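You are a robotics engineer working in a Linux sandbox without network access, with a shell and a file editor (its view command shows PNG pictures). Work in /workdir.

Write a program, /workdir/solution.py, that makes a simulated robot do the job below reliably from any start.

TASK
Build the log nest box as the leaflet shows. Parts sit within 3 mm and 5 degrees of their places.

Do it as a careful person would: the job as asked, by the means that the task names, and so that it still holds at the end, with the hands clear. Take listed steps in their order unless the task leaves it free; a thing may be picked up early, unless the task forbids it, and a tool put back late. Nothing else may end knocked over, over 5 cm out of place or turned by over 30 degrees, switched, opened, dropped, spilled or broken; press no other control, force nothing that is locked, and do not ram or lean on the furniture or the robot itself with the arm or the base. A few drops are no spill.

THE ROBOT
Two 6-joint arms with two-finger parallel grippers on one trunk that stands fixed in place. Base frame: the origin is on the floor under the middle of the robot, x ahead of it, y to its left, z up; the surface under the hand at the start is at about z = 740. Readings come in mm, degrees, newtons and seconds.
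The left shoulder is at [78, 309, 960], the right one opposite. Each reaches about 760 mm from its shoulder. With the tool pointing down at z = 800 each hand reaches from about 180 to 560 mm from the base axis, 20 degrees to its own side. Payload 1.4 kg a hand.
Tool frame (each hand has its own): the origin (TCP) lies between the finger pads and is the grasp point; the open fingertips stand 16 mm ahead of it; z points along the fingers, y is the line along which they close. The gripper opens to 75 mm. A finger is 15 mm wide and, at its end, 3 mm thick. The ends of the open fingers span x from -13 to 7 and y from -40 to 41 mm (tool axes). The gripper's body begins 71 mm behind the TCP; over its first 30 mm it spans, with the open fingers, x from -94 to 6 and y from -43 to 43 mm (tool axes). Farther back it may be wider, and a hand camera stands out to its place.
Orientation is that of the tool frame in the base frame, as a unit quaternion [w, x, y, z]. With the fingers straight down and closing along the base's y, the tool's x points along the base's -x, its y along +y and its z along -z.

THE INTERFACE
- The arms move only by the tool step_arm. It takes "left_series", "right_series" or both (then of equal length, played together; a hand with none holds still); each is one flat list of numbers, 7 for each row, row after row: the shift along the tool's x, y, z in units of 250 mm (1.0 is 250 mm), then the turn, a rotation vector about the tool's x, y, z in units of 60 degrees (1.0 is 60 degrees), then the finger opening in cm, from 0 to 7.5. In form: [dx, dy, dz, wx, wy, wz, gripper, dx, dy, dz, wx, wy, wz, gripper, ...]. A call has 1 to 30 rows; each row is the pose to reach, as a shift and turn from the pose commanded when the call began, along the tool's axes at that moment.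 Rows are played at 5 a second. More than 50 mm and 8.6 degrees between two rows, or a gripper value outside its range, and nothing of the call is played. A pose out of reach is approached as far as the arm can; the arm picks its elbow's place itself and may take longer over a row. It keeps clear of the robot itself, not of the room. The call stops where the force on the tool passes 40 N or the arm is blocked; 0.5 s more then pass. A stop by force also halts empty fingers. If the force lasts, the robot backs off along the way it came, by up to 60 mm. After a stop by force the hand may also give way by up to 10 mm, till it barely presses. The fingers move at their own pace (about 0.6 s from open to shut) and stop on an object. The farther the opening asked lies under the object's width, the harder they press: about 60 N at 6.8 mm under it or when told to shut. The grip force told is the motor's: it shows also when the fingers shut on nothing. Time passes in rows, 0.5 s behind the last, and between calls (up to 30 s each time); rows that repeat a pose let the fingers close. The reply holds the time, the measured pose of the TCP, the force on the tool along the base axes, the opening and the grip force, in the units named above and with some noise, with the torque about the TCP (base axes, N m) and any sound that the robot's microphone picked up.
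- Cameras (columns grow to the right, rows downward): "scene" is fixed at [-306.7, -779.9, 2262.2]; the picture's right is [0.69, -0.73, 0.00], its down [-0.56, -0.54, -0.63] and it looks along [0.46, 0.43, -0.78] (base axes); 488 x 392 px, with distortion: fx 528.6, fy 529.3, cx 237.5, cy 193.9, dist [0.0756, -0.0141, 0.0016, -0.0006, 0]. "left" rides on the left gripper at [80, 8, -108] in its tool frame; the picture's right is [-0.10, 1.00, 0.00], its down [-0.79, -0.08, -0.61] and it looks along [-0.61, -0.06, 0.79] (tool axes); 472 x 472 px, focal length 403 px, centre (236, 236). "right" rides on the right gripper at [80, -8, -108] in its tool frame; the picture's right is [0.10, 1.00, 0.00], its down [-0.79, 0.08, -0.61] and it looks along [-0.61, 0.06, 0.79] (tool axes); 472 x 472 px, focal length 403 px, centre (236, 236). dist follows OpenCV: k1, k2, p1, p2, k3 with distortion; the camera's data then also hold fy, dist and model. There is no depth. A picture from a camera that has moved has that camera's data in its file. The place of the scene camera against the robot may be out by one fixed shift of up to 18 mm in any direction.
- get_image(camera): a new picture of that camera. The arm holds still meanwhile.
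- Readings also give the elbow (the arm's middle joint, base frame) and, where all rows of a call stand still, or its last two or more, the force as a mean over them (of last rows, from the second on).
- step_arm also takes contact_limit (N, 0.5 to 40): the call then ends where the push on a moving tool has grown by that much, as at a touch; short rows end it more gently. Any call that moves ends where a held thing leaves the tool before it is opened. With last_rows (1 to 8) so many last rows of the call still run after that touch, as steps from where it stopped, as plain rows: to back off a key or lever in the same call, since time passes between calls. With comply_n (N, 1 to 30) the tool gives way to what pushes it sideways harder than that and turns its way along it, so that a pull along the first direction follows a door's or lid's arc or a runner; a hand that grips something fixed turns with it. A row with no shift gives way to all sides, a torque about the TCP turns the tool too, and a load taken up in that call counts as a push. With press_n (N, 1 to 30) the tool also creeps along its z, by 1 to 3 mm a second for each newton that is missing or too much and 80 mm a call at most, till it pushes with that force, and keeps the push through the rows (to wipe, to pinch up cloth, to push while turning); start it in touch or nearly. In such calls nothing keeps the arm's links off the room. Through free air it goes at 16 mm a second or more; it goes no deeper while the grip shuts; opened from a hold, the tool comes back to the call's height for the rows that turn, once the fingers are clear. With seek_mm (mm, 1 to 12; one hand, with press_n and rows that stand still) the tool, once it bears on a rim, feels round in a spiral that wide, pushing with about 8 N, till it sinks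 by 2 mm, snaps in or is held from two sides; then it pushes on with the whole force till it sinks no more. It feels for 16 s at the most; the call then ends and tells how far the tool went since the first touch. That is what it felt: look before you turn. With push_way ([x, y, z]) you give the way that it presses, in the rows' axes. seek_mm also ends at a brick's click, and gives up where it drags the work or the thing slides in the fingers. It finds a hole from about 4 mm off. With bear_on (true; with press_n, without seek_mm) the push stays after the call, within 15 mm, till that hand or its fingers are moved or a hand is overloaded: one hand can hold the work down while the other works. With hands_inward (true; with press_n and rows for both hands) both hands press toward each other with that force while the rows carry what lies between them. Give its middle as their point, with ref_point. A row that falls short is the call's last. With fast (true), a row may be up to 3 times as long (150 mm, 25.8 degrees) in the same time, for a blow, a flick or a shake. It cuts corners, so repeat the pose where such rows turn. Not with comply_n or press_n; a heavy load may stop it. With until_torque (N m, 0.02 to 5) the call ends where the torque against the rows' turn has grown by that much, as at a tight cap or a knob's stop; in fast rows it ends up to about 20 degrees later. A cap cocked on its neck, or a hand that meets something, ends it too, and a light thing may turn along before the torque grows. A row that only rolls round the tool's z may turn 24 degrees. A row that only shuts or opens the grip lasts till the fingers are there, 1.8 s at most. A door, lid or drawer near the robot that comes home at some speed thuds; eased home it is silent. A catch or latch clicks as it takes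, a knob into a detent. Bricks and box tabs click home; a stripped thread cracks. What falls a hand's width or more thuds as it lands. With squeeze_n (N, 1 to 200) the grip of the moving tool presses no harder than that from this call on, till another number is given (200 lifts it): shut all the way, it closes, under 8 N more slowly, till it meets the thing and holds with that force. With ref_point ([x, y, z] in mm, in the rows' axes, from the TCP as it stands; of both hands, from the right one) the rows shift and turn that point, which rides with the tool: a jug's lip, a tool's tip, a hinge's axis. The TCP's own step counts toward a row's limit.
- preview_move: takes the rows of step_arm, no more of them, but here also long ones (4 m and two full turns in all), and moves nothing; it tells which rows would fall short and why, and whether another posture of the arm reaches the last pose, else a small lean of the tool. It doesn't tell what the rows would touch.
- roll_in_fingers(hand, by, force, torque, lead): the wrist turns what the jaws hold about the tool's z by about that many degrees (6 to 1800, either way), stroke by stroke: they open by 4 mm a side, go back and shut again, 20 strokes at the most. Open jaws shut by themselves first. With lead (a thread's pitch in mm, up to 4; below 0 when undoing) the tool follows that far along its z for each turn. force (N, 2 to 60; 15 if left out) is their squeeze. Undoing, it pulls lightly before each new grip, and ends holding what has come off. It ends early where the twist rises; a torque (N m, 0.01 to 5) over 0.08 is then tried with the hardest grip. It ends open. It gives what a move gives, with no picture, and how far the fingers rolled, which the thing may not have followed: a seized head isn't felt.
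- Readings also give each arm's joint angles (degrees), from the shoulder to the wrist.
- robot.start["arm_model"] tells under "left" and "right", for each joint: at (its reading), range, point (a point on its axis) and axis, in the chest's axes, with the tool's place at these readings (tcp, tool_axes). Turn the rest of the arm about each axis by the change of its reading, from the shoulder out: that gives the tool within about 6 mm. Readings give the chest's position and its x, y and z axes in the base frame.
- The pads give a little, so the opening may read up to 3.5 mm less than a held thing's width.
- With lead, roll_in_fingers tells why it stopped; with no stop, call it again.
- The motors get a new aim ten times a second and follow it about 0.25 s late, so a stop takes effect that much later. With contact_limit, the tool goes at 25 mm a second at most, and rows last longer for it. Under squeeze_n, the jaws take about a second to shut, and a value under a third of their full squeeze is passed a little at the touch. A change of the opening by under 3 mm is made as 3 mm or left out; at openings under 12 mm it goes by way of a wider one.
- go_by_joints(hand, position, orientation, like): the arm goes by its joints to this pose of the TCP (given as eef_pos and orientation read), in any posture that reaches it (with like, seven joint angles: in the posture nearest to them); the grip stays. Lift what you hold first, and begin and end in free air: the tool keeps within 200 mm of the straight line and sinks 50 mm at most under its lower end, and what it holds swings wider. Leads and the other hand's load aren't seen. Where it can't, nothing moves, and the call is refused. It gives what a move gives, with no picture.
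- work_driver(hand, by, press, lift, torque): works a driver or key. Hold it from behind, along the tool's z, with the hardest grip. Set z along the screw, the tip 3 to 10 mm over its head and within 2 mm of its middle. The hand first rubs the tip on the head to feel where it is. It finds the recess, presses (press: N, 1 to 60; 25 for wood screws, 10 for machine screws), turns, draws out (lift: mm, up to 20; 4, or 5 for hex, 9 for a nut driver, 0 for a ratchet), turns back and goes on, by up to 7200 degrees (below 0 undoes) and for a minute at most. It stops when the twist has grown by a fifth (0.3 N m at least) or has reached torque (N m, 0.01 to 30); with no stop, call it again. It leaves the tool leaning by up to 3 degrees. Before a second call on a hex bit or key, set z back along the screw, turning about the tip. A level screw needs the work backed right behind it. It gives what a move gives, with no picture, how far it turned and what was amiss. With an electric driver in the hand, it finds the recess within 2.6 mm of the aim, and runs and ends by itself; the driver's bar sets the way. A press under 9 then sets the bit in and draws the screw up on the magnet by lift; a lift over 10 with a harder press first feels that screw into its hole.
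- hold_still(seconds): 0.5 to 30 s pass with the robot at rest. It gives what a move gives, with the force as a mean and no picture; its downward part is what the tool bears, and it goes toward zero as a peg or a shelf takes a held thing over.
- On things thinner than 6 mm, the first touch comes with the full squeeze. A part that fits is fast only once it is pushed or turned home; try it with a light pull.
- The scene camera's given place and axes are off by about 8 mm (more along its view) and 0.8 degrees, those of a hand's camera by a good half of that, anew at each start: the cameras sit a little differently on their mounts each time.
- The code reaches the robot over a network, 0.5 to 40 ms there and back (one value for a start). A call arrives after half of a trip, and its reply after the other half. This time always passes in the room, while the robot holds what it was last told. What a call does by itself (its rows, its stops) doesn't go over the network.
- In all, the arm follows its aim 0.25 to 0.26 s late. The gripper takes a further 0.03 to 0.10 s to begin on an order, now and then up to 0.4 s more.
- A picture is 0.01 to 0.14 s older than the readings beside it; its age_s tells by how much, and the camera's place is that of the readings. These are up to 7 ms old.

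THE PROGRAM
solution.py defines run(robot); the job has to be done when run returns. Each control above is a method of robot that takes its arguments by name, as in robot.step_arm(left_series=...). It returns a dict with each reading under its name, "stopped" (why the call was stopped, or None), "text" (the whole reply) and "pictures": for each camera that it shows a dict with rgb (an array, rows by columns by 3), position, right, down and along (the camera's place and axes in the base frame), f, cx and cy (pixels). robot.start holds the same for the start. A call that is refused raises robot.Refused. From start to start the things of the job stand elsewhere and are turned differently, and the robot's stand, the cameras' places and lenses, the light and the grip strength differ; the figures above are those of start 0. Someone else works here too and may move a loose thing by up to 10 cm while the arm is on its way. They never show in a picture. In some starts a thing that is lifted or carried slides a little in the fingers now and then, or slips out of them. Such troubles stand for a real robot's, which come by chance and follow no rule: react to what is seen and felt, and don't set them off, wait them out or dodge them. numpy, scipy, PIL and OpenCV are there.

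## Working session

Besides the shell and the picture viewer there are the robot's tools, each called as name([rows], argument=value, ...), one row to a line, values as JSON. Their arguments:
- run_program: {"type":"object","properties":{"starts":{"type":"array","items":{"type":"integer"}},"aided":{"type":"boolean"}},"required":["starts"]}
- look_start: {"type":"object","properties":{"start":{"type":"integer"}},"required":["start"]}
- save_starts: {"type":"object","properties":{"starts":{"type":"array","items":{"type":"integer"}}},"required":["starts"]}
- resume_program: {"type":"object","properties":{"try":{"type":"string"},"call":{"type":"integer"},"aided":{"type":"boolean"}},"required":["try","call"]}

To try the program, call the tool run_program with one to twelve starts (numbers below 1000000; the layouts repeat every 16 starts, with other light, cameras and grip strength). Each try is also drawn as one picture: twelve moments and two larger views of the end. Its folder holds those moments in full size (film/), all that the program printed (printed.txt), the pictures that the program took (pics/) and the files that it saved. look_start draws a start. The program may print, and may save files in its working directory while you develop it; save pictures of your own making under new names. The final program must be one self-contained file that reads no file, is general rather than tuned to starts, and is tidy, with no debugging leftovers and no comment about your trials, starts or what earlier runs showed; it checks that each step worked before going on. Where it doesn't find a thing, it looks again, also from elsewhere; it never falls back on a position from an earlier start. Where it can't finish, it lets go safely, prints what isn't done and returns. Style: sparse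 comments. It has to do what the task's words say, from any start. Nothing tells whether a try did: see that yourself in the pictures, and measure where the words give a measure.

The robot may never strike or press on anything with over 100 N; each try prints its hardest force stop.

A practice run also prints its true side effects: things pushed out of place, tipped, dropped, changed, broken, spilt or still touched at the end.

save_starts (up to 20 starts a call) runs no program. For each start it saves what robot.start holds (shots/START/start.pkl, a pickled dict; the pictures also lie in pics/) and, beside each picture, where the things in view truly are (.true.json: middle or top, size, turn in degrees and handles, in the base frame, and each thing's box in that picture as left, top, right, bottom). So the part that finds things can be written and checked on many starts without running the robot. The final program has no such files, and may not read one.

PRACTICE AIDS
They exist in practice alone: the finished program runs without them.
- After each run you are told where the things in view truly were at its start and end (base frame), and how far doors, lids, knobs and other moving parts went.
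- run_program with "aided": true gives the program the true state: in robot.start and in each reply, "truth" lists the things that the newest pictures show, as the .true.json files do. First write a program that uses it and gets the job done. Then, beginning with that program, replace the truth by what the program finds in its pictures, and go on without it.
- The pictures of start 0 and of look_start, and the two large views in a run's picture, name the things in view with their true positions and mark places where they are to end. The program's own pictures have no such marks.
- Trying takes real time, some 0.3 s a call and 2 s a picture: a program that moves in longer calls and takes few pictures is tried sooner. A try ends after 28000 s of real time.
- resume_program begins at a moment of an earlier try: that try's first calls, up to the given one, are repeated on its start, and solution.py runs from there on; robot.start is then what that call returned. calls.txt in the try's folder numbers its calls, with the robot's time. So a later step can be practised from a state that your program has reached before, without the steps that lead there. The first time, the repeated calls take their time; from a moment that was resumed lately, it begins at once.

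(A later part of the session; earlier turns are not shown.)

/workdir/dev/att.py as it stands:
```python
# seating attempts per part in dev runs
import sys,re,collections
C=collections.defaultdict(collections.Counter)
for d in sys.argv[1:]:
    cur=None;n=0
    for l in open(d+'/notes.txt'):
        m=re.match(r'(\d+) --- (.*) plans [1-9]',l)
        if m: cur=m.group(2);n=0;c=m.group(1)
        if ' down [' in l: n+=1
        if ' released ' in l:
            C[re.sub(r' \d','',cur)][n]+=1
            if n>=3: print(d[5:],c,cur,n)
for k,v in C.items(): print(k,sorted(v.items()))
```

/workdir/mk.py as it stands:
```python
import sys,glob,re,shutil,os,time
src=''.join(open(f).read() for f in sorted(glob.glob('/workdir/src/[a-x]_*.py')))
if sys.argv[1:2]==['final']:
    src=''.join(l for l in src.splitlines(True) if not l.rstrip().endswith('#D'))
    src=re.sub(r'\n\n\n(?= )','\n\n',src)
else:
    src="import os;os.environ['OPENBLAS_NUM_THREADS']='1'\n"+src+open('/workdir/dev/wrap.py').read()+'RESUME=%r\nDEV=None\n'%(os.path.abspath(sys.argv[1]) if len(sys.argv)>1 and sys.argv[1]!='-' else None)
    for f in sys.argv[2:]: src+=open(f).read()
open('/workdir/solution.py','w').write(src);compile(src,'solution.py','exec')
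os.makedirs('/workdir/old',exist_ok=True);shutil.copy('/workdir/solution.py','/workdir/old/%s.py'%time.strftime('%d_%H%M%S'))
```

run_program(starts=[144,145,146,147,148,149,150,151,152,155,158,159], aided=true)

```text
start 144: the program ran to its end; ended at 883 s after 521 calls; force stops 0; side effects: none; picture: runs/023_start144/film.png
truly, at the start (base frame, mm): nest box floor middle [591.0, 59.0, 755.0], turned 94.0 degrees; long log middle [373.0, 283.0, 754.0], turned -78.0 degrees; long log middle [428.0, 264.0, 754.0], turned -90.0 degrees; short log middle [576.0, -117.0, 754.0], turned -5.0 degrees; short log middle [443.0, -163.0, 754.0], turned -1.0 degrees; long log middle [488.0, 268.0, 754.0], turned -92.0 degrees; long log middle [530.0, 275.0, 754.0], turned -91.0 degrees; short log middle [501.0, -232.0, 754.0], turned -24.0 degrees; short log middle [468.0, -460.0, 754.0], turned 163.0 degrees; long log middle [583.0, 307.0, 754.0], turned -91.0 degrees; long log middle [753.0, 235.0, 754.0], turned 102.0 degrees; short log middle [459.0, -311.0, 754.0], turned 4.0 degrees; short log middle [454.0, -387.0, 754.0], turned 13.0 degrees; long log middle [661.0, 353.0, 754.0], turned -96.0 degrees; long log middle [360.0, 27.0, 754.0], turned -85.0 degrees; holed gable middle [453.0, 433.0, 772.0], turned 28.0 degrees
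truly, at the end (base frame, mm): nest box floor middle [453.0, 18.0, 755.0], turned 90.0 degrees; long log middle [453.0, -35.0, 825.0], turned 0.0 degrees; long log middle [453.0, -35.0, 798.0], turned 180.0 degrees; short log middle [515.0, 17.0, 812.0], turned 90.0 degrees; short log middle [391.0, 16.0, 839.0], turned 90.0 degrees; long log middle [453.0, -35.0, 770.0], turned 180.0 degrees; long log middle [453.0, 69.0, 770.0], turned 180.0 degrees; short log middle [515.0, 17.0, 784.0], turned 90.0 degrees; short log middle [515.0, 17.0, 839.0], turned -90.0 degrees; long log middle [453.0, 69.0, 798.0], turned 180.0 degrees; long log middle [452.0, 68.0, 853.0], turned -179.0 degrees; short log middle [391.0, 18.0, 784.0], turned 90.0 degrees; short log middle [391.0, 17.0, 812.0], turned 90.0 degrees; long log middle [453.0, -36.0, 853.0], turned -179.0 degrees; long log middle [452.0, 69.0, 825.0], turned 0.0 degrees; holed gable middle [390.0, 15.0, 885.0], turned -90.0 degrees
The nest box is built.

start 145: the program ran to its end; ended at 885 s after 519 calls; force stops 0; side effects: none; picture: runs/023_start145/film.png
truly, at the start (base frame, mm): nest box floor middle [555.0, -40.0, 755.0], turned -88.0 degrees; long log middle [314.0, 244.0, 754.0], turned -109.0 degrees; long log middle [385.0, 201.0, 754.0], turned -96.0 degrees; short log middle [361.0, -130.0, 754.0], turned 3.0 degrees; short log middle [473.0, -192.0, 754.0], turned -20.0 degrees; long log middle [438.0, 220.0, 754.0], turned -91.0 degrees; long log middle [490.0, 205.0, 754.0], turned -87.0 degrees; short log middle [411.0, -269.0, 754.0], turned -1.0 degrees; short log middle [446.0, -348.0, 754.0], turned -9.0 degrees; long log middle [539.0, 204.0,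 754.0], turned -88.0 degrees; long log middle [596.0, 252.0, 754.0], turned -96.0 degrees; short log middle [324.0, -424.0, 754.0], turned -103.0 degrees; short log middle [575.0, -513.0, 754.0], turned 168.0 degrees; long log middle [653.0, 187.0, 754.0], turned 93.0 degrees; long log middle [305.0, 47.0, 754.0], turned -96.0 degrees; holed gable middle [351.0, 443.0, 772.0], turned -127.0 degrees
truly, at the end (base frame, mm): nest box floor middle [426.0, -12.0, 755.0], turned -91.0 degrees; long log middle [426.0, 39.0, 798.0], turned 179.0 degrees; long log middle [425.0, -65.0, 798.0], turned 179.0 degrees; short log middle [488.0, -12.0, 839.0], turned 89.0 degrees; short log middle [488.0, -13.0, 784.0], turned 89.0 degrees; long log middle [425.0, -64.0, 825.0], turned -1.0 degrees; long log middle [427.0, 40.0, 770.0], turned 179.0 degrees; short log middle [364.0, -12.0, 784.0], turned 89.0 degrees; short log middle [488.0, -13.0, 812.0], turned 89.0 degrees; long log middle [425.0, -64.0, 770.0], turned 179.0 degrees; long log middle [426.0, 41.0, 853.0], turned -1.0 degrees; short log middle [364.0, -12.0, 812.0], turned -91.0 degrees; short log middle [364.0, -11.0, 839.0], turned -91.0 degrees; long log middle [425.0, -63.0, 853.0], turned 179.0 degrees; long log middle [426.0, 40.0, 825.0], turned -1.0 degrees; holed gable middle [363.0, -11.0, 885.0], turned 89.0 degrees
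The nest box is built.

start 146: the program ran to its end; ended at 877 s after 509 calls; force stops 0; side effects: none; picture: runs/023_start146/film.png
truly, at the start (base frame, mm): nest box floor middle [523.0, -124.0, 755.0], turned 168.0 degrees; long log middle [510.0, 271.0, 754.0], turned 171.0 degrees; long log middle [316.0, 169.0, 754.0], turned -73.0 degrees; short log middle [384.0, -182.0, 754.0], turned 98.0 degrees; short log middle [345.0, -297.0, 754.0], turned 7.0 degrees; long log middle [390.0, 222.0, 754.0], turned -86.0 degrees; long log middle [437.0, 94.0, 754.0], turned -93.0 degrees; short log middle [363.0, -355.0, 754.0], turned -172.0 degrees; short log middle [359.0, -433.0, 754.0], turned 0.0 degrees; long log middle [662.0, 123.0, 754.0], turned 100.0 degrees; long log middle [511.0, 144.0, 754.0], turned 100.0 degrees; short log middle [467.0, -586.0, 754.0], turned -91.0 degrees; short log middle [358.0, -528.0, 754.0], turned -22.0 degrees; long log middle [595.0, 140.0, 754.0], turned -92.0 degrees; long log middle [275.0, -66.0, 754.0], turned -70.0 degrees; holed gable middle [398.0, 404.0, 772.0], turned -23.0 degrees
truly, at the end (base frame, mm): nest box floor middle [371.0, 9.0, 755.0], turned -179.0 degrees; long log middle [423.0, 9.0, 825.0], turned -89.0 degrees; short log middle [372.0, -54.0, 812.0], turned 1.0 degrees; long log middle [423.0, 9.0, 853.0], turned 91.0 degrees; short log middle [373.0, -54.0, 839.0], turned 1.0 degrees; plain gable middle [373.0, -54.0, 885.0], turned 1.0 degrees; green roof middle [372.0, 9.0, 909.0], turned -179.0 degrees
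The nest box is built.

start 147: the program ran to its end; ended at 869 s after 487 calls; force stops 0; side effects: none; picture: runs/023_start147/film.png
truly, at the start (base frame, mm): nest box floor middle [455.0, 78.0, 755.0], turned -90.0 degrees; long log middle [281.0, 296.0, 754.0], turned -76.0 degrees; long log middle [586.0, 275.0, 754.0], turned 89.0 degrees; short log middle [358.0, -67.0, 754.0], turned -16.0 degrees; short log middle [325.0, -304.0, 754.0], turned 5.0 degrees; long log middle [313.0, 609.0, 754.0], turned 69.0 degrees; long log middle [411.0, 332.0, 754.0], turned -111.0 degrees; short log middle [348.0, -157.0, 754.0], turned 8.0 degrees; short log middle [362.0, -218.0, 754.0], turned -2.0 degrees; long log middle [486.0, 279.0, 754.0], turned 95.0 degrees; long log middle [547.0, 307.0, 754.0], turned -93.0 degrees; short log middle [338.0, -260.0, 754.0], turned 1.0 degrees; short log middle [453.0, -407.0, 754.0], turned 24.0 degrees; long log middle [632.0, 264.0, 754.0], turned -85.0 degrees; long log middle [314.0, 65.0, 754.0], turned 91.0 degrees; holed gable middle [453.0, 539.0, 772.0], turned 115.0 degrees
truly, at the end (base frame, mm): nest box floor middle [398.0, 57.0, 755.0], turned -90.0 degrees; long log middle [398.0, 4.0, 770.0], turned 0.0 degrees; long log middle [398.0, 3.0, 798.0], turned 0.0 degrees; short log middle [460.0, 55.0, 812.0], turned 90.0 degrees; short log middle [336.0, 57.0, 839.0], turned 90.0 degrees; long log middle [398.0, 5.0, 853.0], turned 0.0 degrees; long log middle [398.0, 108.0, 770.0], turned 180.0 degrees; short log middle [336.0, 56.0, 784.0], turned 90.0 degrees; long log middle [398.0, 4.0, 825.0], turned 180.0 degrees; long log middle [399.0, 107.0, 798.0], turned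 0.0 degrees; short log middle [336.0, 56.0, 812.0], turned 90.0 degrees; short log middle [460.0, 56.0, 839.0], turned 90.0 degrees; long log middle [398.0, 109.0, 853.0], turned 180.0 degrees; long log middle [399.0, 108.0, 825.0], turned 0.0 degrees; holed gable middle [336.0, 57.0, 885.0], turned -90.0 degrees; plain gable middle [460.0, 57.0, 885.0], turned 90.0 degrees
The nest box is built.

start 148: the program ran to its end; ended at 1036 s after 574 calls; force stops 0; side effects: none; picture: runs/023_start148/film.png
truly, at the start (base frame, mm): nest box floor middle [575.0, 44.0, 755.0], turned -93.0 degrees; long log middle [350.0, 242.0, 754.0], turned -87.0 degrees; long log middle [396.0, 267.0, 754.0], turned -93.0 degrees; short log middle [584.0, -78.0, 754.0], turned 176.0 degrees; short log middle [445.0, -151.0, 754.0], turned -6.0 degrees; long log middle [450.0, 241.0, 754.0], turned -91.0 degrees; long log middle [568.0, 241.0, 754.0], turned -84.0 degrees; short log middle [431.0, -196.0, 754.0], turned 0.0 degrees; short log middle [530.0, -439.0, 754.0], turned 4.0 degrees; long log middle [709.0, 71.0, 754.0], turned 90.0 degrees; long log middle [619.0, 262.0, 754.0], turned -92.0 degrees; short log middle [462.0, -245.0, 754.0], turned 2.0 degrees; short log middle [410.0, -337.0, 754.0], turned 35.0 degrees; long log middle [716.0, 275.0, 754.0], turned -50.0 degrees; long log middle [374.0, -27.0, 754.0], turned 76.0 degrees; holed gable middle [478.0, 498.0, 772.0], turned -35.0 degrees
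truly, at the end (base frame, mm): nest box floor middle [432.0, 48.0, 755.0], turned -89.0 degrees; long log middle [433.0, -5.0, 770.0], turned 1.0 degrees; long log middle [430.0, 99.0, 798.0], turned 2.0 degrees; short log middle [494.0, 48.0, 784.0], turned -89.0 degrees; short log middle [370.0, 46.0, 784.0], turned 91.0 degrees; long log middle [433.0, -5.0, 798.0], turned -178.0 degrees; long log middle [430.0, 99.0, 770.0], turned 1.0 degrees; short log middle [494.0, 49.0, 812.0], turned 92.0 degrees; short log middle [493.0, 50.0, 839.0], turned 92.0 degrees; long log middle [430.0, 100.0, 853.0], turned 2.0 degrees; long log middle [430.0, 100.0, 825.0], turned 2.0 degrees; short log middle [370.0, 46.0, 812.0], turned 92.0 degrees; short log middle [369.0, 47.0, 839.0], turned 92.0 degrees; long log middle [432.0, -4.0, 853.0], turned 2.0 degrees; long log middle [433.0, -4.0, 825.0], turned 2.0 degrees; holed gable middle [369.0, 46.0, 885.0], turned -89.0 degrees
The nest box is built.

start 149: the program ran to its end; ended at 974 s after 543 calls; force stops 0; side effects: none; picture: runs/023_start149/film.png
truly, at the start (base frame, mm): nest box floor middle [480.0, 0.0, 755.0], turned -90.0 degrees; long log middle [290.0, 190.0, 754.0], turned -64.0 degrees; long log middle [383.0, 520.0, 754.0], turned -35.0 degrees; short log middle [449.0, -118.0, 754.0], turned 7.0 degrees; short log middle [336.0, -230.0, 754.0], turned 17.0 degrees; long log middle [381.0, 210.0, 754.0], turned -92.0 degrees; long log middle [422.0, 229.0, 754.0], turned -93.0 degrees; short log middle [526.0, -464.0, 754.0], turned 171.0 degrees; short log middle [365.0, -306.0, 754.0], turned 167.0 degrees; long log middle [462.0, 213.0, 754.0], turned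 89.0 degrees; long log middle [535.0, 219.0, 754.0], turned -80.0 degrees; short log middle [338.0, -360.0, 754.0], turned 1.0 degrees; short log middle [328.0, -523.0, 754.0], turned 102.0 degrees; long log middle [615.0, 151.0, 754.0], turned -97.0 degrees; long log middle [271.0, -88.0, 754.0], turned -104.0 degrees; holed gable middle [350.0, 384.0, 772.0], turned -24.0 degrees
truly, at the end (base frame, mm): nest box floor middle [415.0, -19.0, 755.0], turned -90.0 degrees; long log middle [415.0, -71.0, 770.0], turned -180.0 degrees; long log middle [415.0, -70.0, 825.0], turned 0.0 degrees; short log middle [353.0, -19.0, 839.0], turned 90.0 degrees; short log middle [353.0, -19.0, 784.0], turned 90.0 degrees; long log middle [415.0, 33.0, 770.0], turned -180.0 degrees; long log middle [415.0, 34.0, 825.0], turned -180.0 degrees; short log middle [353.0, -18.0, 812.0], turned -90.0 degrees; short log middle [477.0, -18.0, 784.0], turned -90.0 degrees; long log middle [415.0, -70.0, 798.0], turned 0.0 degrees; long log middle [415.0, 34.0, 798.0], turned 0.0 degrees; short log middle [477.0, -18.0, 812.0], turned 90.0 degrees; short log middle [477.0, -17.0, 839.0], turned -89.0 degrees; long log middle [416.0, -70.0, 853.0], turned 1.0 degrees; long log middle [415.0, 34.0, 853.0], turned -179.0 degrees; holed gable middle [354.0, -19.0, 885.0], turned -89.0 degrees
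The nest box is built.

start 150: the program ran to its end; ended at 763 s after 442 calls; force stops 0; side effects: none; picture: runs/023_start150/film.png
truly, at the start (base frame, mm): nest box floor middle [471.0, -122.0, 755.0], turned -79.0 degrees; long log middle [218.0, 166.0, 754.0], turned -92.0 degrees; long log middle [266.0, 173.0, 754.0], turned -96.0 degrees; short log middle [292.0, -254.0, 754.0], turned 4.0 degrees; short log middle [341.0, -343.0, 754.0], turned -19.0 degrees; long log middle [321.0, 118.0, 754.0], turned -86.0 degrees; long log middle [370.0, 172.0, 754.0], turned -95.0 degrees; short log middle [279.0, -640.0, 754.0], turned 31.0 degrees; short log middle [312.0, -408.0, 754.0], turned -1.0 degrees; long log middle [451.0, 91.0, 754.0], turned -100.0 degrees; long log middle [522.0, 189.0, 754.0], turned -101.0 degrees; short log middle [259.0, -460.0, 754.0], turned -174.0 degrees; short log middle [269.0, -511.0, 754.0], turned -6.0 degrees; long log middle [584.0, 126.0, 754.0], turned -88.0 degrees; long log middle [230.0, -116.0, 754.0], turned -78.0 degrees; holed gable middle [269.0, 358.0, 772.0], turned -28.0 degrees
truly, at the end (base frame, mm): nest box floor middle [406.0, -47.0, 755.0], turned -89.0 degrees; long log middle [407.0, -98.0, 853.0], turned 1.0 degrees; long log middle [405.0, 5.0, 770.0], turned 1.0 degrees; short log middle [343.0, -48.0, 784.0], turned 90.0 degrees; short log middle [467.0, -46.0, 784.0], turned 90.0 degrees; long log middle [406.0, -98.0, 825.0], turned 1.0 degrees; long log middle [405.0, -99.0, 798.0], turned 1.0 degrees; short log middle [467.0, -45.0, 839.0], turned -89.0 degrees; short log middle [467.0, -46.0, 812.0], turned 91.0 degrees; long log middle [404.0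, 6.0, 825.0], turned 1.0 degrees; long log middle [405.0, 6.0, 853.0], turned -179.0 degrees; short log middle [343.0, -48.0, 812.0], turned -89.0 degrees; short log middle [343.0, -47.0, 839.0], turned 91.0 degrees; long log middle [404.0, 5.0, 798.0], turned 1.0 degrees; long log middle [406.0, -99.0, 770.0], turned -179.0 degrees; holed gable middle [344.0, -47.0, 885.0], turned -89.0 degrees
The nest box is built.

start 151: the program ran to its end; ended at 995 s after 573 calls; force stops 0; side effects: none; picture: runs/023_start151/film.png
truly, at the start (base frame, mm): nest box floor middle [616.0, -115.0, 755.0], turned -96.0 degrees; long log middle [388.0, 144.0, 754.0], turned -99.0 degrees; long log middle [417.0, 397.0, 754.0], turned 34.0 degrees; short log middle [440.0, -318.0, 754.0], turned -127.0 degrees; short log middle [402.0, -212.0, 754.0], turned -2.0 degrees; long log middle [330.0, 190.0, 754.0], turned -91.0 degrees; long log middle [478.0, 160.0, 754.0], turned -66.0 degrees; short log middle [485.0, -655.0, 754.0], turned 128.0 degrees; short log middle [434.0, -415.0, 754.0], turned -6.0 degrees; long log middle [566.0, 138.0, 754.0], turned -92.0 degrees; long log middle [627.0, 140.0, 754.0], turned -88.0 degrees; short log middle [413.0, -457.0, 754.0], turned 0.0 degrees; short log middle [527.0, -510.0, 754.0], turned 0.0 degrees; long log middle [684.0, 103.0, 754.0], turned -89.0 degrees; long log middle [378.0, -54.0, 754.0], turned -83.0 degrees; holed gable middle [606.0, 319.0, 772.0], turned -163.0 degrees
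truly, at the end (base frame, mm): nest box floor middle [440.0, -42.0, 755.0], turned -90.0 degrees; long log middle [440.0, 10.0, 825.0], turned -1.0 degrees; long log middle [439.0, -94.0, 825.0], turned -1.0 degrees; short log middle [378.0, -41.0, 784.0], turned -90.0 degrees; short log middle [502.0, -42.0, 784.0], turned 90.0 degrees; long log middle [439.0, -94.0, 798.0], turned 0.0 degrees; long log middle [439.0, -94.0, 770.0], turned 0.0 degrees; short log middle [501.0, -44.0, 839.0], turned -91.0 degrees; short log middle [501.0, -43.0, 812.0], turned 90.0 degrees; long log middle [440.0, 10.0, 770.0], turned 0.0 degrees; long log middle [438.0, -95.0, 853.0], turned -1.0 degrees; short log middle [377.0, -41.0, 839.0], turned 89.0 degrees; short log middle [377.0, -42.0, 812.0], turned 90.0 degrees; long log middle [440.0, 10.0, 798.0], turned 0.0 degrees; green roof middle [439.0, -42.0, 909.0], turned 89.0 degrees
The nest box is built.

start 152: the program ran to its end; ended at 1033 s after 583 calls; force stops 0; side effects: none; picture: runs/023_start152/film.png
truly, at the start (base frame, mm): nest box floor middle [534.0, -109.0, 755.0], turned -95.0 degrees; long log middle [305.0, 127.0, 754.0], turned -85.0 degrees; long log middle [380.0, 125.0, 754.0], turned -91.0 degrees; short log middle [450.0, -235.0, 754.0], turned 6.0 degrees; short log middle [381.0, -296.0, 754.0], turned -1.0 degrees; long log middle [427.0, 132.0, 754.0], turned -93.0 degrees; long log middle [677.0, 220.0, 754.0], turned 86.0 degrees; short log middle [384.0, -353.0, 754.0], turned -1.0 degrees; short log middle [406.0, -401.0, 754.0], turned -8.0 degrees; long log middle [523.0, 306.0, 754.0], turned -78.0 degrees; long log middle [542.0, 90.0, 754.0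], turned -106.0 degrees; short log middle [386.0, -495.0, 754.0], turned 1.0 degrees; short log middle [284.0, -440.0, 754.0], turned -89.0 degrees; long log middle [609.0, 160.0, 754.0], turned -94.0 degrees; long log middle [381.0, 14.0, 754.0], turned -1.0 degrees; holed gable middle [341.0, 303.0, 772.0], turned 61.0 degrees
truly, at the end (base frame, mm): nest box floor middle [409.0, 29.0, 755.0], turned -91.0 degrees; long log middle [409.0, 82.0, 798.0], turned -1.0 degrees; long log middle [408.0, -22.0, 825.0], turned 0.0 degrees; short log middle [471.0, 28.0, 784.0], turned 89.0 degrees; short log middle [347.0, 30.0, 784.0], turned 89.0 degrees; long log middle [408.0, -23.0, 770.0], turned -1.0 degrees; long log middle [409.0, 82.0, 825.0], turned 180.0 degrees; short log middle [470.0, 29.0, 812.0], turned 89.0 degrees; short log middle [346.0, 30.0, 812.0], turned 89.0 degrees; long log middle [407.0, -22.0, 798.0], turned -1.0 degrees; short log middle [346.0, 30.0, 839.0], turned 90.0 degrees; short log middle [470.0, 29.0, 839.0], turned 90.0 degrees; long log middle [410.0, 81.0, 770.0], turned -1.0 degrees; holed gable middle [346.0, 29.0, 885.0], turned -90.0 degrees; plain gable middle [470.0, 29.0, 885.0], turned -90.0 degrees; green roof middle [407.0, 29.0, 909.0], turned -90.0 degrees
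The nest box is built.

start 155: the program ran to its end; ended at 731 s after 423 calls; force stops 0; side effects: none; picture: runs/023_start155/film.png
truly, at the start (base frame, mm): nest box floor middle [543.0, 66.0, 755.0], turned -89.0 degrees; long log middle [359.0, 453.0, 754.0], turned 102.0 degrees; long log middle [339.0, 258.0, 754.0], turned 79.0 degrees; short log middle [396.0, -110.0, 754.0], turned -4.0 degrees; short log middle [391.0, -155.0, 754.0], turned -4.0 degrees; long log middle [434.0, 282.0, 754.0], turned -93.0 degrees; long log middle [490.0, 270.0, 754.0], turned -92.0 degrees; short log middle [388.0, -197.0, 754.0], turned 3.0 degrees; short log middle [377.0, -252.0, 754.0], turned -11.0 degrees; long log middle [579.0, 276.0, 754.0], turned -88.0 degrees; long log middle [694.0, 243.0, 754.0], turned 79.0 degrees; short log middle [524.0, -170.0, 754.0], turned -112.0 degrees; short log middle [413.0, -425.0, 754.0], turned -150.0 degrees; long log middle [627.0, 280.0, 754.0], turned -84.0 degrees; long log middle [316.0, 61.0, 754.0], turned -80.0 degrees; holed gable middle [546.0, 437.0, 772.0], turned -5.0 degrees
truly, at the end (base frame, mm): nest box floor middle [411.0, 45.0, 755.0], turned -89.0 degrees; long log middle [409.0, 97.0, 825.0], turned 1.0 degrees; long log middle [412.0, -7.0, 770.0], turned 1.0 degrees; short log middle [348.0, 44.0, 784.0], turned 91.0 degrees; short log middle [472.0, 46.0, 784.0], turned 91.0 degrees; long log middle [409.0, 96.0, 798.0], turned -179.0 degrees; long log middle [410.0, 97.0, 770.0], turned -179.0 degrees; short log middle [472.0, 45.0, 812.0], turned 91.0 degrees; short log middle [348.0, 43.0, 812.0], turned 91.0 degrees; long log middle [411.0, -8.0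, 798.0], turned 1.0 degrees; long log middle [409.0, 97.0, 853.0], turned -179.0 degrees; short log middle [472.0, 45.0, 839.0], turned -89.0 degrees; short log middle [348.0, 44.0, 839.0], turned -89.0 degrees; long log middle [410.0, -7.0, 853.0], turned 1.0 degrees; long log middle [411.0, -7.0, 825.0], turned -179.0 degrees; holed gable middle [348.0, 44.0, 885.0], turned -89.0 degrees
The nest box is built.

start 158: the program ran to its end; ended at 991 s after 567 calls; force stops 0; side effects: none; picture: runs/023_start158/film.png
truly, at the start (base frame, mm): nest box floor middle [430.0, 100.0, 755.0], turned -90.0 degrees; long log middle [301.0, 441.0, 754.0], turned -180.0 degrees; long log middle [242.0, 326.0, 754.0], turned -104.0 degrees; short log middle [403.0, -16.0, 754.0], turned -3.0 degrees; short log middle [277.0, -107.0, 754.0], turned -11.0 degrees; long log middle [299.0, 308.0, 754.0], turned -92.0 degrees; long log middle [375.0, 328.0, 754.0], turned -90.0 degrees; short log middle [316.0, -165.0, 754.0], turned 8.0 degrees; short log middle [275.0, -211.0, 754.0], turned -180.0 degrees; long log middle [433.0, 291.0, 754.0], turned 82.0 degrees; long log middle [373.0, 519.0, 754.0], turned 6.0 degrees; short log middle [332.0, -313.0, 754.0], turned 29.0 degrees; short log middle [306.0, -58.0, 754.0], turned 179.0 degrees; long log middle [527.0, 321.0, 754.0], turned -122.0 degrees; long log middle [209.0, 78.0, 754.0], turned -93.0 degrees; holed gable middle [221.0, 543.0, 772.0], turned 62.0 degrees
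truly, at the end (base frame, mm): nest box floor middle [413.0, 48.0, 755.0], turned -90.0 degrees; long log middle [413.0, 100.0, 825.0], turned 180.0 degrees; long log middle [413.0, -4.0, 825.0], turned 180.0 degrees; short log middle [475.0, 47.0, 812.0], turned 90.0 degrees; short log middle [475.0, 48.0, 784.0], turned -90.0 degrees; long log middle [413.0, 100.0, 770.0], turned 0.0 degrees; long log middle [413.0, -4.0, 770.0], turned -180.0 degrees; short log middle [351.0, 48.0, 784.0], turned 90.0 degrees; short log middle [351.0, 48.0, 839.0], turned -90.0 degrees; long log middle [413.0, 99.0, 798.0], turned 0.0 degrees; long log middle [412.0, -3.0, 853.0], turned 0.0 degrees; short log middle [351.0, 48.0, 812.0], turned 90.0 degrees; long log middle [413.0, -5.0, 798.0], turned -180.0 degrees; long log middle [413.0, 101.0, 853.0], turned 180.0 degrees; holed gable middle [350.0, 49.0, 885.0], turned -90.0 degrees; green roof middle [412.0, 49.0, 909.0], turned -90.0 degrees
The nest box is built.

start 159: the program ran to its end; ended at 1066 s after 622 calls; force stops 0; side effects: none; picture: runs/023_start159/film.png
truly, at the start (base frame, mm): nest box floor middle [567.0, 91.0, 755.0], turned -84.0 degrees; long log middle [358.0, 354.0, 754.0], turned -96.0 degrees; long log middle [417.0, 294.0, 754.0], turned -81.0 degrees; short log middle [417.0, -55.0, 754.0], turned -6.0 degrees; short log middle [437.0, -116.0, 754.0], turned -8.0 degrees; long log middle [479.0, 328.0, 754.0], turned -85.0 degrees; long log middle [531.0, 299.0, 754.0], turned -97.0 degrees; short log middle [452.0, -211.0, 754.0], turned 4.0 degrees; short log middle [440.0, -405.0, 754.0], turned -148.0 degrees; long log middle [619.0, 333.0,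 754.0], turned -78.0 degrees; long log middle [729.0, 118.0, 754.0], turned 87.0 degrees; short log middle [453.0, -260.0, 754.0], turned 6.0 degrees; short log middle [473.0, -319.0, 754.0], turned 9.0 degrees; long log middle [725.0, 328.0, 754.0], turned -85.0 degrees; long log middle [364.0, 67.0, 754.0], turned -84.0 degrees; holed gable middle [439.0, 500.0, 772.0], turned 162.0 degrees
truly, at the end (base frame, mm): nest box floor middle [451.0, 48.0, 755.0], turned -88.0 degrees; long log middle [449.0, 99.0, 798.0], turned -179.0 degrees; long log middle [449.0, 100.0, 770.0], turned -178.0 degrees; short log middle [388.0, 46.0, 839.0], turned 92.0 degrees; short log middle [512.0, 49.0, 784.0], turned -89.0 degrees; long log middle [452.0, -4.0, 825.0], turned 1.0 degrees; long log middle [451.0, -5.0, 798.0], turned -179.0 degrees; short log middle [388.0, 46.0, 784.0], turned 91.0 degrees; short log middle [512.0, 49.0, 839.0], turned -88.0 degrees; long log middle [449.0, 100.0, 825.0], turned 1.0 degrees; long log middle [449.0, 99.0, 853.0], turned 1.0 degrees; short log middle [388.0, 46.0, 812.0], turned 91.0 degrees; short log middle [512.0, 49.0, 812.0], turned 91.0 degrees; long log middle [452.0, -5.0, 853.0], turned 1.0 degrees; long log middle [452.0, -4.0, 770.0], turned -178.0 degrees; holed gable middle [389.0, 45.0, 885.0], turned 92.0 degrees
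The nest box is built.
```

```bash
cd /workdir; python3 dev/tr.py runs/023* | cut -c1-250 | tail -16; for f in runs/023_*/notes.txt; do echo "== $f"; grep "INJECT\|realign\|STOP\|DROPPED\| ! \|Error" $f | cut -c1-90 | tr '\n' ';' | sed 's/INJECT //g; s/  */ /g' | cut -c1-900; echo; done
```

```text
023_start144 x  0.0  0.0  0.0  0.0 -0.5  0.0 -0.5 -1.0  nan  nan | y -1.0 -0.5 -1.0 -1.0 -1.0 -1.5 -2.0 -3.0  nan  nan | z -0 -0 nan nan | max 3.2 yaw 1 tilt 0 15
023_start145 x  0.0  0.0 -0.5  0.0 -0.5  0.0 -0.5 -1.0  nan  nan | y  0.0 -0.5 -1.0 -0.5  0.0  0.5  1.0 -0.1  nan  nan | z -0 -0 nan nan | max 1.4 yaw 0 tilt 180 15
023_start146 x  0.0  0.0  0.0  0.0  0.0  0.5  0.0  0.1  nan  nan | y -0.5 -1.0 -1.0 -1.0 -1.0 -1.0 -1.0  0.0  nan  nan | z -0 -0 nan nan | max 1.5 yaw 0 tilt 0 15
023_start147 x  0.0  0.0  0.5  0.0  0.5  0.0  0.0  0.0  nan  nan | y -1.0 -1.0 -2.0 -1.5 -1.0 -0.5  0.0  0.0  nan  nan | z -0 -0 nan nan | max 2.2 yaw 0 tilt 180 15
023_start148 x -0.5  0.0 -0.5  0.0 -0.5 -1.0 -1.0 -1.0  nan  nan | y -1.0 -1.0 -1.0 -0.5  0.0  0.5  0.0 -0.9  nan  nan | z -0 -0 nan nan | max 1.5 yaw 1 tilt 180 15
023_start149 x  0.0  0.0  0.0  0.0  0.0  0.0  0.5  1.0  nan  nan | y  0.0  0.5  1.0  1.0  1.0  1.0  1.0  1.0  nan  nan | z -0 0 nan nan | max 2.3 yaw 1 tilt 180 16
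023_start150 x -0.5 -1.0 -1.5 -1.0 -1.0 -1.0  0.0 -0.0  nan  nan | y  0.0  0.0  0.0  0.0  1.0  1.0  1.0  1.1  nan  nan | z -0 -0 nan nan | max 1.9 yaw 1 tilt 0 15
023_start151 x -0.5  0.0 -0.5 -1.0 -0.5 -1.0 -1.0 -1.0  nan  nan | y  0.0  0.5  0.0 -0.5  0.0 -0.5 -1.0  1.0  nan  nan | z -0 -0 nan nan | max 2.3 yaw 1 tilt 0 15
023_start152 x  0.0  0.0 -1.0 -1.0 -0.5 -1.0 -1.0 -1.0 -1.0  nan | y  0.0  0.0  1.0  0.5  1.0  0.5  0.0  0.0 -1.0  nan | z -0 -0 0 nan | max 1.9 yaw 1 tilt 0 17
023_start155 x  0.0 -1.0 -1.0 -1.0 -1.0 -1.0 -1.5 -1.0  nan  nan | y  0.0  0.0 -1.0 -1.0  0.0 -0.5  0.0  0.1  nan  nan | z -0 -0 nan nan | max 1.9 yaw 0 tilt 0 15
023_start158 x  0.0  0.0  0.0  0.0  0.0  0.0 -0.5 -0.5  nan  nan | y  0.0  0.0 -1.0 -0.5  0.0  0.0  1.0  0.5  nan  nan | z -0 0 nan nan | max 1.5 yaw 0 tilt 0 16
023_start159 x -0.5 -1.0 -1.0 -1.0 -0.5 -1.0 -0.5 -0.0  nan  nan | y  0.0 -0.5 -1.0 -0.5  0.0 -0.5 -1.0 -0.8  nan  nan | z -0 -0 nan nan | max 2.1 yaw 1 tilt 180 15
mean [[-0.2 -0.2 -0.5 -0.4 -0.4 -0.5 -0.5 -0.5 -1.   nan]
 [-0.3 -0.3 -0.6 -0.5  0.  -0.1 -0.1 -0.1 -1.   nan]
 [ 0.   0.1  0.2  0.3 -0.6 -0.5 -0.4 -0.4  0.3  nan]]
== runs/023_start144/notes.txt
69 move long [428. 270.9] along -27 aside -1;102 move short [ 448.8 -156.8] along -78 aside -3;156 move long [372.8 288.1] along -21 aside 2;158 ! realign long 20 0.48 0.72;193 move short [ 462.8 -380.9] along -52 aside 1;195 ! realign short 48 0.38 0.80;348 STOP stopped in row 4 (left hand): the held thing left the tool; the commanded pose is;348 STOPPED stopped in row 4 (left hand): the held thing left the tool; the commanded pose;348 DROPPED long [731.1 254.1 788.5];384 move gable [451.4 440.5] along 29 aside -16;426 ! realign gable -16 0.41 0.75;433 holed gable [442. 435.5 947.8] from site 411;435 DROPPED gable [441.8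 435.9 950.3];472 move roof [ 718.9 -251.6] along 25 aside 8;474 ! realign roof -20 0.35 0.57;

== runs/023_start145/notes.txt
34 ! realign long -48 0.37 0.74;84 move long [376. 208.2] along 24 aside 1;87 ! realign long -24 0.40 0.74;94 STOP stopped in row 24 (left hand): the held thing left the tool; the commanded pose is;94 STOPPED stopped in row 24 (left hand): the held thing left the tool; the commanded pose;94 DROPPED long [424.2 48.5 805.4];105 long log 2 [436.2 -12.9 845.3] from site 18;107 DROPPED long [436.3 -13.6 845.5];219 move long [375.1 208. ] along -51 aside 0;221 ! realign long 52 0.39 0.76;293 move long [ 406.2 -580.6] along -48 aside 2;296 ! realign long 48 0.37 0.79;345 move short [ 580.4 -502.7] along 32 aside -7;347 ! realign short -28 0.43 0.68;461 move ridge [ 497.2 -417. ] along 17 aside 1;464 ! realign ridge -16 0.56 0.77;

== runs/023_start146/notes.txt
143 move short [ 394.4 -254.1] along 17 aside 11;208 move short [ 356.1 -366.3] along -16 aside 16;249 move long [525.3 485.5] along 41 aside 4;328 short log 6 [ 433.3 -184.2 932.4] from site 189;330 DROPPED short [ 433.3 -183.4 932.5];337 move short [ 444.9 -184.3] along -52 aside 53;442 move gable [417.3 392.1] along 82 aside -11;464 move ridge [ 325.9 -644.7] along -13 aside 22;467 ! realign ridge 8 0.51 0.74;

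== runs/023_start147/notes.txt
81 move long [472.8 287.9] along -20 aside 7;84 ! realign long 20 0.45 0.69;114 move short [ 342.7 -151.7] along 15 aside 4;180 move short [ 333.8 -255.3] along -30 aside 3;183 ! realign short 32 0.52 0.80;231 move long [299.1 615.1] along 26 aside 1;248 move short [ 450.5 -401. ] along 25 aside -25;294 ! realign long -24 0.42 0.72;329 long log 8 [414.2 186.3 913.1] from site 126;331 DROPPED long [414.3 186.5 913.2];432 move ridge [397.6 -95.1] along 72 aside 11;434 ! realign ridge -36 0.28 0.74;456 move roof [ 572.7 -189.1] along 58 aside 3;459 ! realign roof -52 0.55 0.79;

== runs/023_start148/notes.txt
63 move long [460.2 236. ] along -38 aside -3;85 long log 2 [418.2 210.4 842.2] from site 168;87 DROPPED long [418.1 210. 842.3];117 ! realign long 32 0.39 0.70;217 move short [ 466.7 -250.8] along -35 aside -3;219 ! realign short 28 0.38 0.71;281 move short [ 413.6 -342.4] along -87 aside 6;454 STOP stopped in row 11 (right hand): the held thing left the tool; the commanded pose ;454 STOPPED stopped in row 11 (right hand): the held thing left the tool; the commanded po;454 DROPPED long [ 447.7 -180.9 856.5];493 move gable [490.6 494.5] along -75 aside 4;519 move ridge [433.6 394.7] along 36 aside -3;521 ! realign ridge -36 0.38 0.71;

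== runs/023_start149/notes.txt
88 move long [387.5 213.1] along 41 aside -5;90 ! realign long -40 0.39 0.79;98 long log 1 [462.8 179.1 834.8] from site 199;100 DROPPED long [463.7 177.3 835.4];175 move short [ 345.9 -228.6] along 39 aside 1;190 move short [ 308.8 -241.1] along -50 aside 2;192 ! realign short 12 0.44 0.60;228 move long [ 413.9 -462.9] along -60 aside 8;230 ! in the way -8.149046588653732;347 move short [ 339.3 -521.3] along 70 aside -2;350 ! realign short -36 0.30 0.71;464 move gable [355. 387.] along 79 aside -12;488 move ridge [524.3 434.5] along 23 aside 5;490 ! realign ridge -20 0.53 0.77;

== runs/023_start150/notes.txt
85 move long [371.6 170.7] along -38 aside -3;115 ! realign long 32 0.42 0.75;163 move long [524. 185.7] along -69 aside 16;248 move long [315.7 515.3] along -38 aside 3;250 ! realign long 36 0.52 0.80;265 move short [ 266.5 -639.4] along -48 aside 5;268 ! realign short 44 0.43 0.82;292 short log 6 [ 261.6 -509.2 906.7] from site 483;294 DROPPED short [ 261.6 -509.2 907.2];361 move gable [494.8 349.3] along 79 aside 12;398 move ridge [373.9 486.8] along -45 aside -4;400 ! realign ridge 44 0.36 0.72;

== runs/023_start151/notes.txt
182 long log 4 [477.6 79.5 844.5] from site 124;184 DROPPED long [479.3 78.3 845.4];219 move short [ 425. -458.] along -26 aside -39;236 move long [430.1 397.4] along -38 aside -8;239 ! realign long 32 0.46 0.77;265 move long [456.3 495.4] along -37 aside 1;269 ! realign long 32 0.47 0.77;367 STOP stopped in row 1 (left hand): the held thing left the tool; the commanded pose is;367 STOPPED stopped in row 1 (left hand): the held thing left the tool; the commanded pose;461 move gable [464.9 163.4] along 22 aside 1;464 ! realign gable -20 0.26 0.71;482 move gable [620.1 319.3] along -25 aside 1;485 ! realign gable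 24 0.68 0.79;

== runs/023_start152/notes.txt
224 move long [516.9 306.7] along -64 aside -2;240 move long [ 585.3 -285.8] along -11 aside -73;292 move long [404.4 515. ] along 27 aside -17;295 ! realign long -16 0.43 0.66;362 move short [ 381.2 -495.3] along -17 aside 3;372 ! realign short 20 0.52 0.79;387 move long [516.9 306.9] along -73 aside -1;390 ! realign long 72 0.27 0.75;460 move gable [334.5 303.5] along 19 aside 1;462 ! realign gable -16 0.39 0.71;473 holed gable [348.2 191.6 944.6] from site 172;475 DROPPED gable [349.2 190.4 945.2];

== runs/023_start155/notes.txt
74 move long [431.7 279. ] along 21 aside -0;76 ! realign long -20 0.45 0.70;92 move short [ 390.9 -112.7] along 48 aside 3;95 ! realign short -44 0.38 0.78;142 move long [428.9 280.3] along -29 aside 3;144 ! realign long 28 0.36 0.73;159 move short [ 519.2 -171.6] along -21 aside 26;167 short log 3 [ 437.1 -111. 862.2] from site 158;169 DROPPED short [ 436.2 -109.8 862.6];194 move short [ 519.4 -171.9] along 54 aside -5;196 ! realign short -20 0.34 0.72;338 move gable [542.5 435.4] along 81 aside 3;375 move ridge [ 495.7 -544.6] along -58 aside -37;380 ! realign ridge 64 0.34 0.78;

== runs/023_start158/notes.txt
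58 ! realign ridge -48 0.32 0.78;85 STOP stopped in row 4 (right hand): the held thing left the tool; the commanded pose is;85 STOPPED stopped in row 4 (right hand): the held thing left the tool; the commanded pose;85 DROPPED short [393.8 -6.1 801.2];125 move long [428.6 296.7] along 52 aside -13;128 ! realign long -20 0.37 0.71;248 move short [ 335.2 -308.8] along -31 aside 0;251 ! realign short 32 0.43 0.72;297 move long [365. 523.4] along -35 aside -34;314 move short [ 394.5 -453.4] along -51 aside 2;317 ! realign short 48 0.32 0.74;343 STOP stopped in row 4 (right hand): the held thing left the tool; the commanded pose i;343 STOPPED stopped in row 4 (right hand): the held thing left the tool; the commanded pos;343 DROPPED short [ 284.6 -206.8 802.5];419 long log 7 [ 338.1 -492. 861.9] from site 550;421 DROPPED long [ 339.3 -492.8 863.6];460 move gable [548.5 484.8] along 36 aside -43

== runs/023_start159/notes.txt
103 long log 2 [438.6 125.6 842.5] from site 81;105 DROPPED long [438.9 124.3 842.7];179 move short [ 426.6 -119.9] along -23 aside -1;181 ! realign short 20 0.36 0.62;224 STOP stopped in row 4 (left hand): the held thing left the tool; the commanded pose is;224 STOPPED stopped in row 4 (left hand): the held thing left the tool; the commanded pose;224 DROPPED long [473.3 331.5 800.3];244 move long [472.7 325.2] along -49 aside 1;246 ! realign long 48 0.41 0.86;261 move short [ 440.7 -264.6] along -34 aside -1;264 ! realign short 32 0.40 0.74;418 STOP stopped in row 1 (left hand): the held thing left the tool; the commanded pose is;418 STOPPED stopped in row 1 (left hand): the held thing left the tool; the commanded pose;527 move gable [433.3 497.9] along -29 aside 41;549 move ridge [ 455.9 -515.9] along -18 aside -8;552 ! realign ridge 20 0.47 0.78;
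```

```bash
cd /workdir && python3 dev/sm.py runs/023* | tr '|' '\n' | grep -E "^runs|ad +a+d +a+d|REL|aaaa" | sed 's/<[^>]*>//g' | cut -c1-200; python3 dev/att.py runs/023* | tail -12 | cut -c1-200
```

```text
runs/023_start144 s5       
  241:s5r ad ad ad ad aD  s1  
  490:r1r   aaD REL[-0.4  0.9 -1.3 -0.4  3.  -1.3] END t=3802 cpu=89
runs/023_start145 s5        s1  
  443:hgl aD REL[ 3.  -0.5  3.3  3.  -0.5  3. ] 
runs/023_start146 s7          
runs/023_start147 s6       
runs/023_start148 s4       
runs/023_start149 s7       s1   
runs/023_start150 s7         
runs/023_start151 s7         
  464:pgr aD REL[ 3.8 -0.2 -2.9  3.8  0.2 -0.2] 
runs/023_start152 s16   s2   s1      
runs/023_start155 s2       
runs/023_start158 s16    s2  s2     s2  s2  s2 
runs/023_start159 s3        
  582:r1r   aaaaD  END t=4524 cpu=132
023_start144 241 short log 5 5
023_start146 412 plain gable 3
long log [(1, 87), (2, 8)]
short log [(1, 65), (2, 6), (5, 1)]
plain gable [(1, 10), (2, 1), (3, 1)]
holed gable [(1, 11), (2, 1)]
ridge log [(1, 10), (2, 2)]
roof [(1, 12)]
```

```bash
cd /workdir && python3 mk.py final && python3 /tmp/unused.py; wc -l solution.py; grep -n "#D\|truth\|inj" solution.py | head; ls runs | tail -15
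```

```text
unused def __getitem__
unused def __len__
attrs never read set()
undefined set()
longest line 170
2383 solution.py
022_start128
022_start135
022_start143
023_start144
023_start145
023_start146
023_start147
023_start148
023_start149
023_start150
023_start151
023_start152
023_start155
023_start158
023_start159
```

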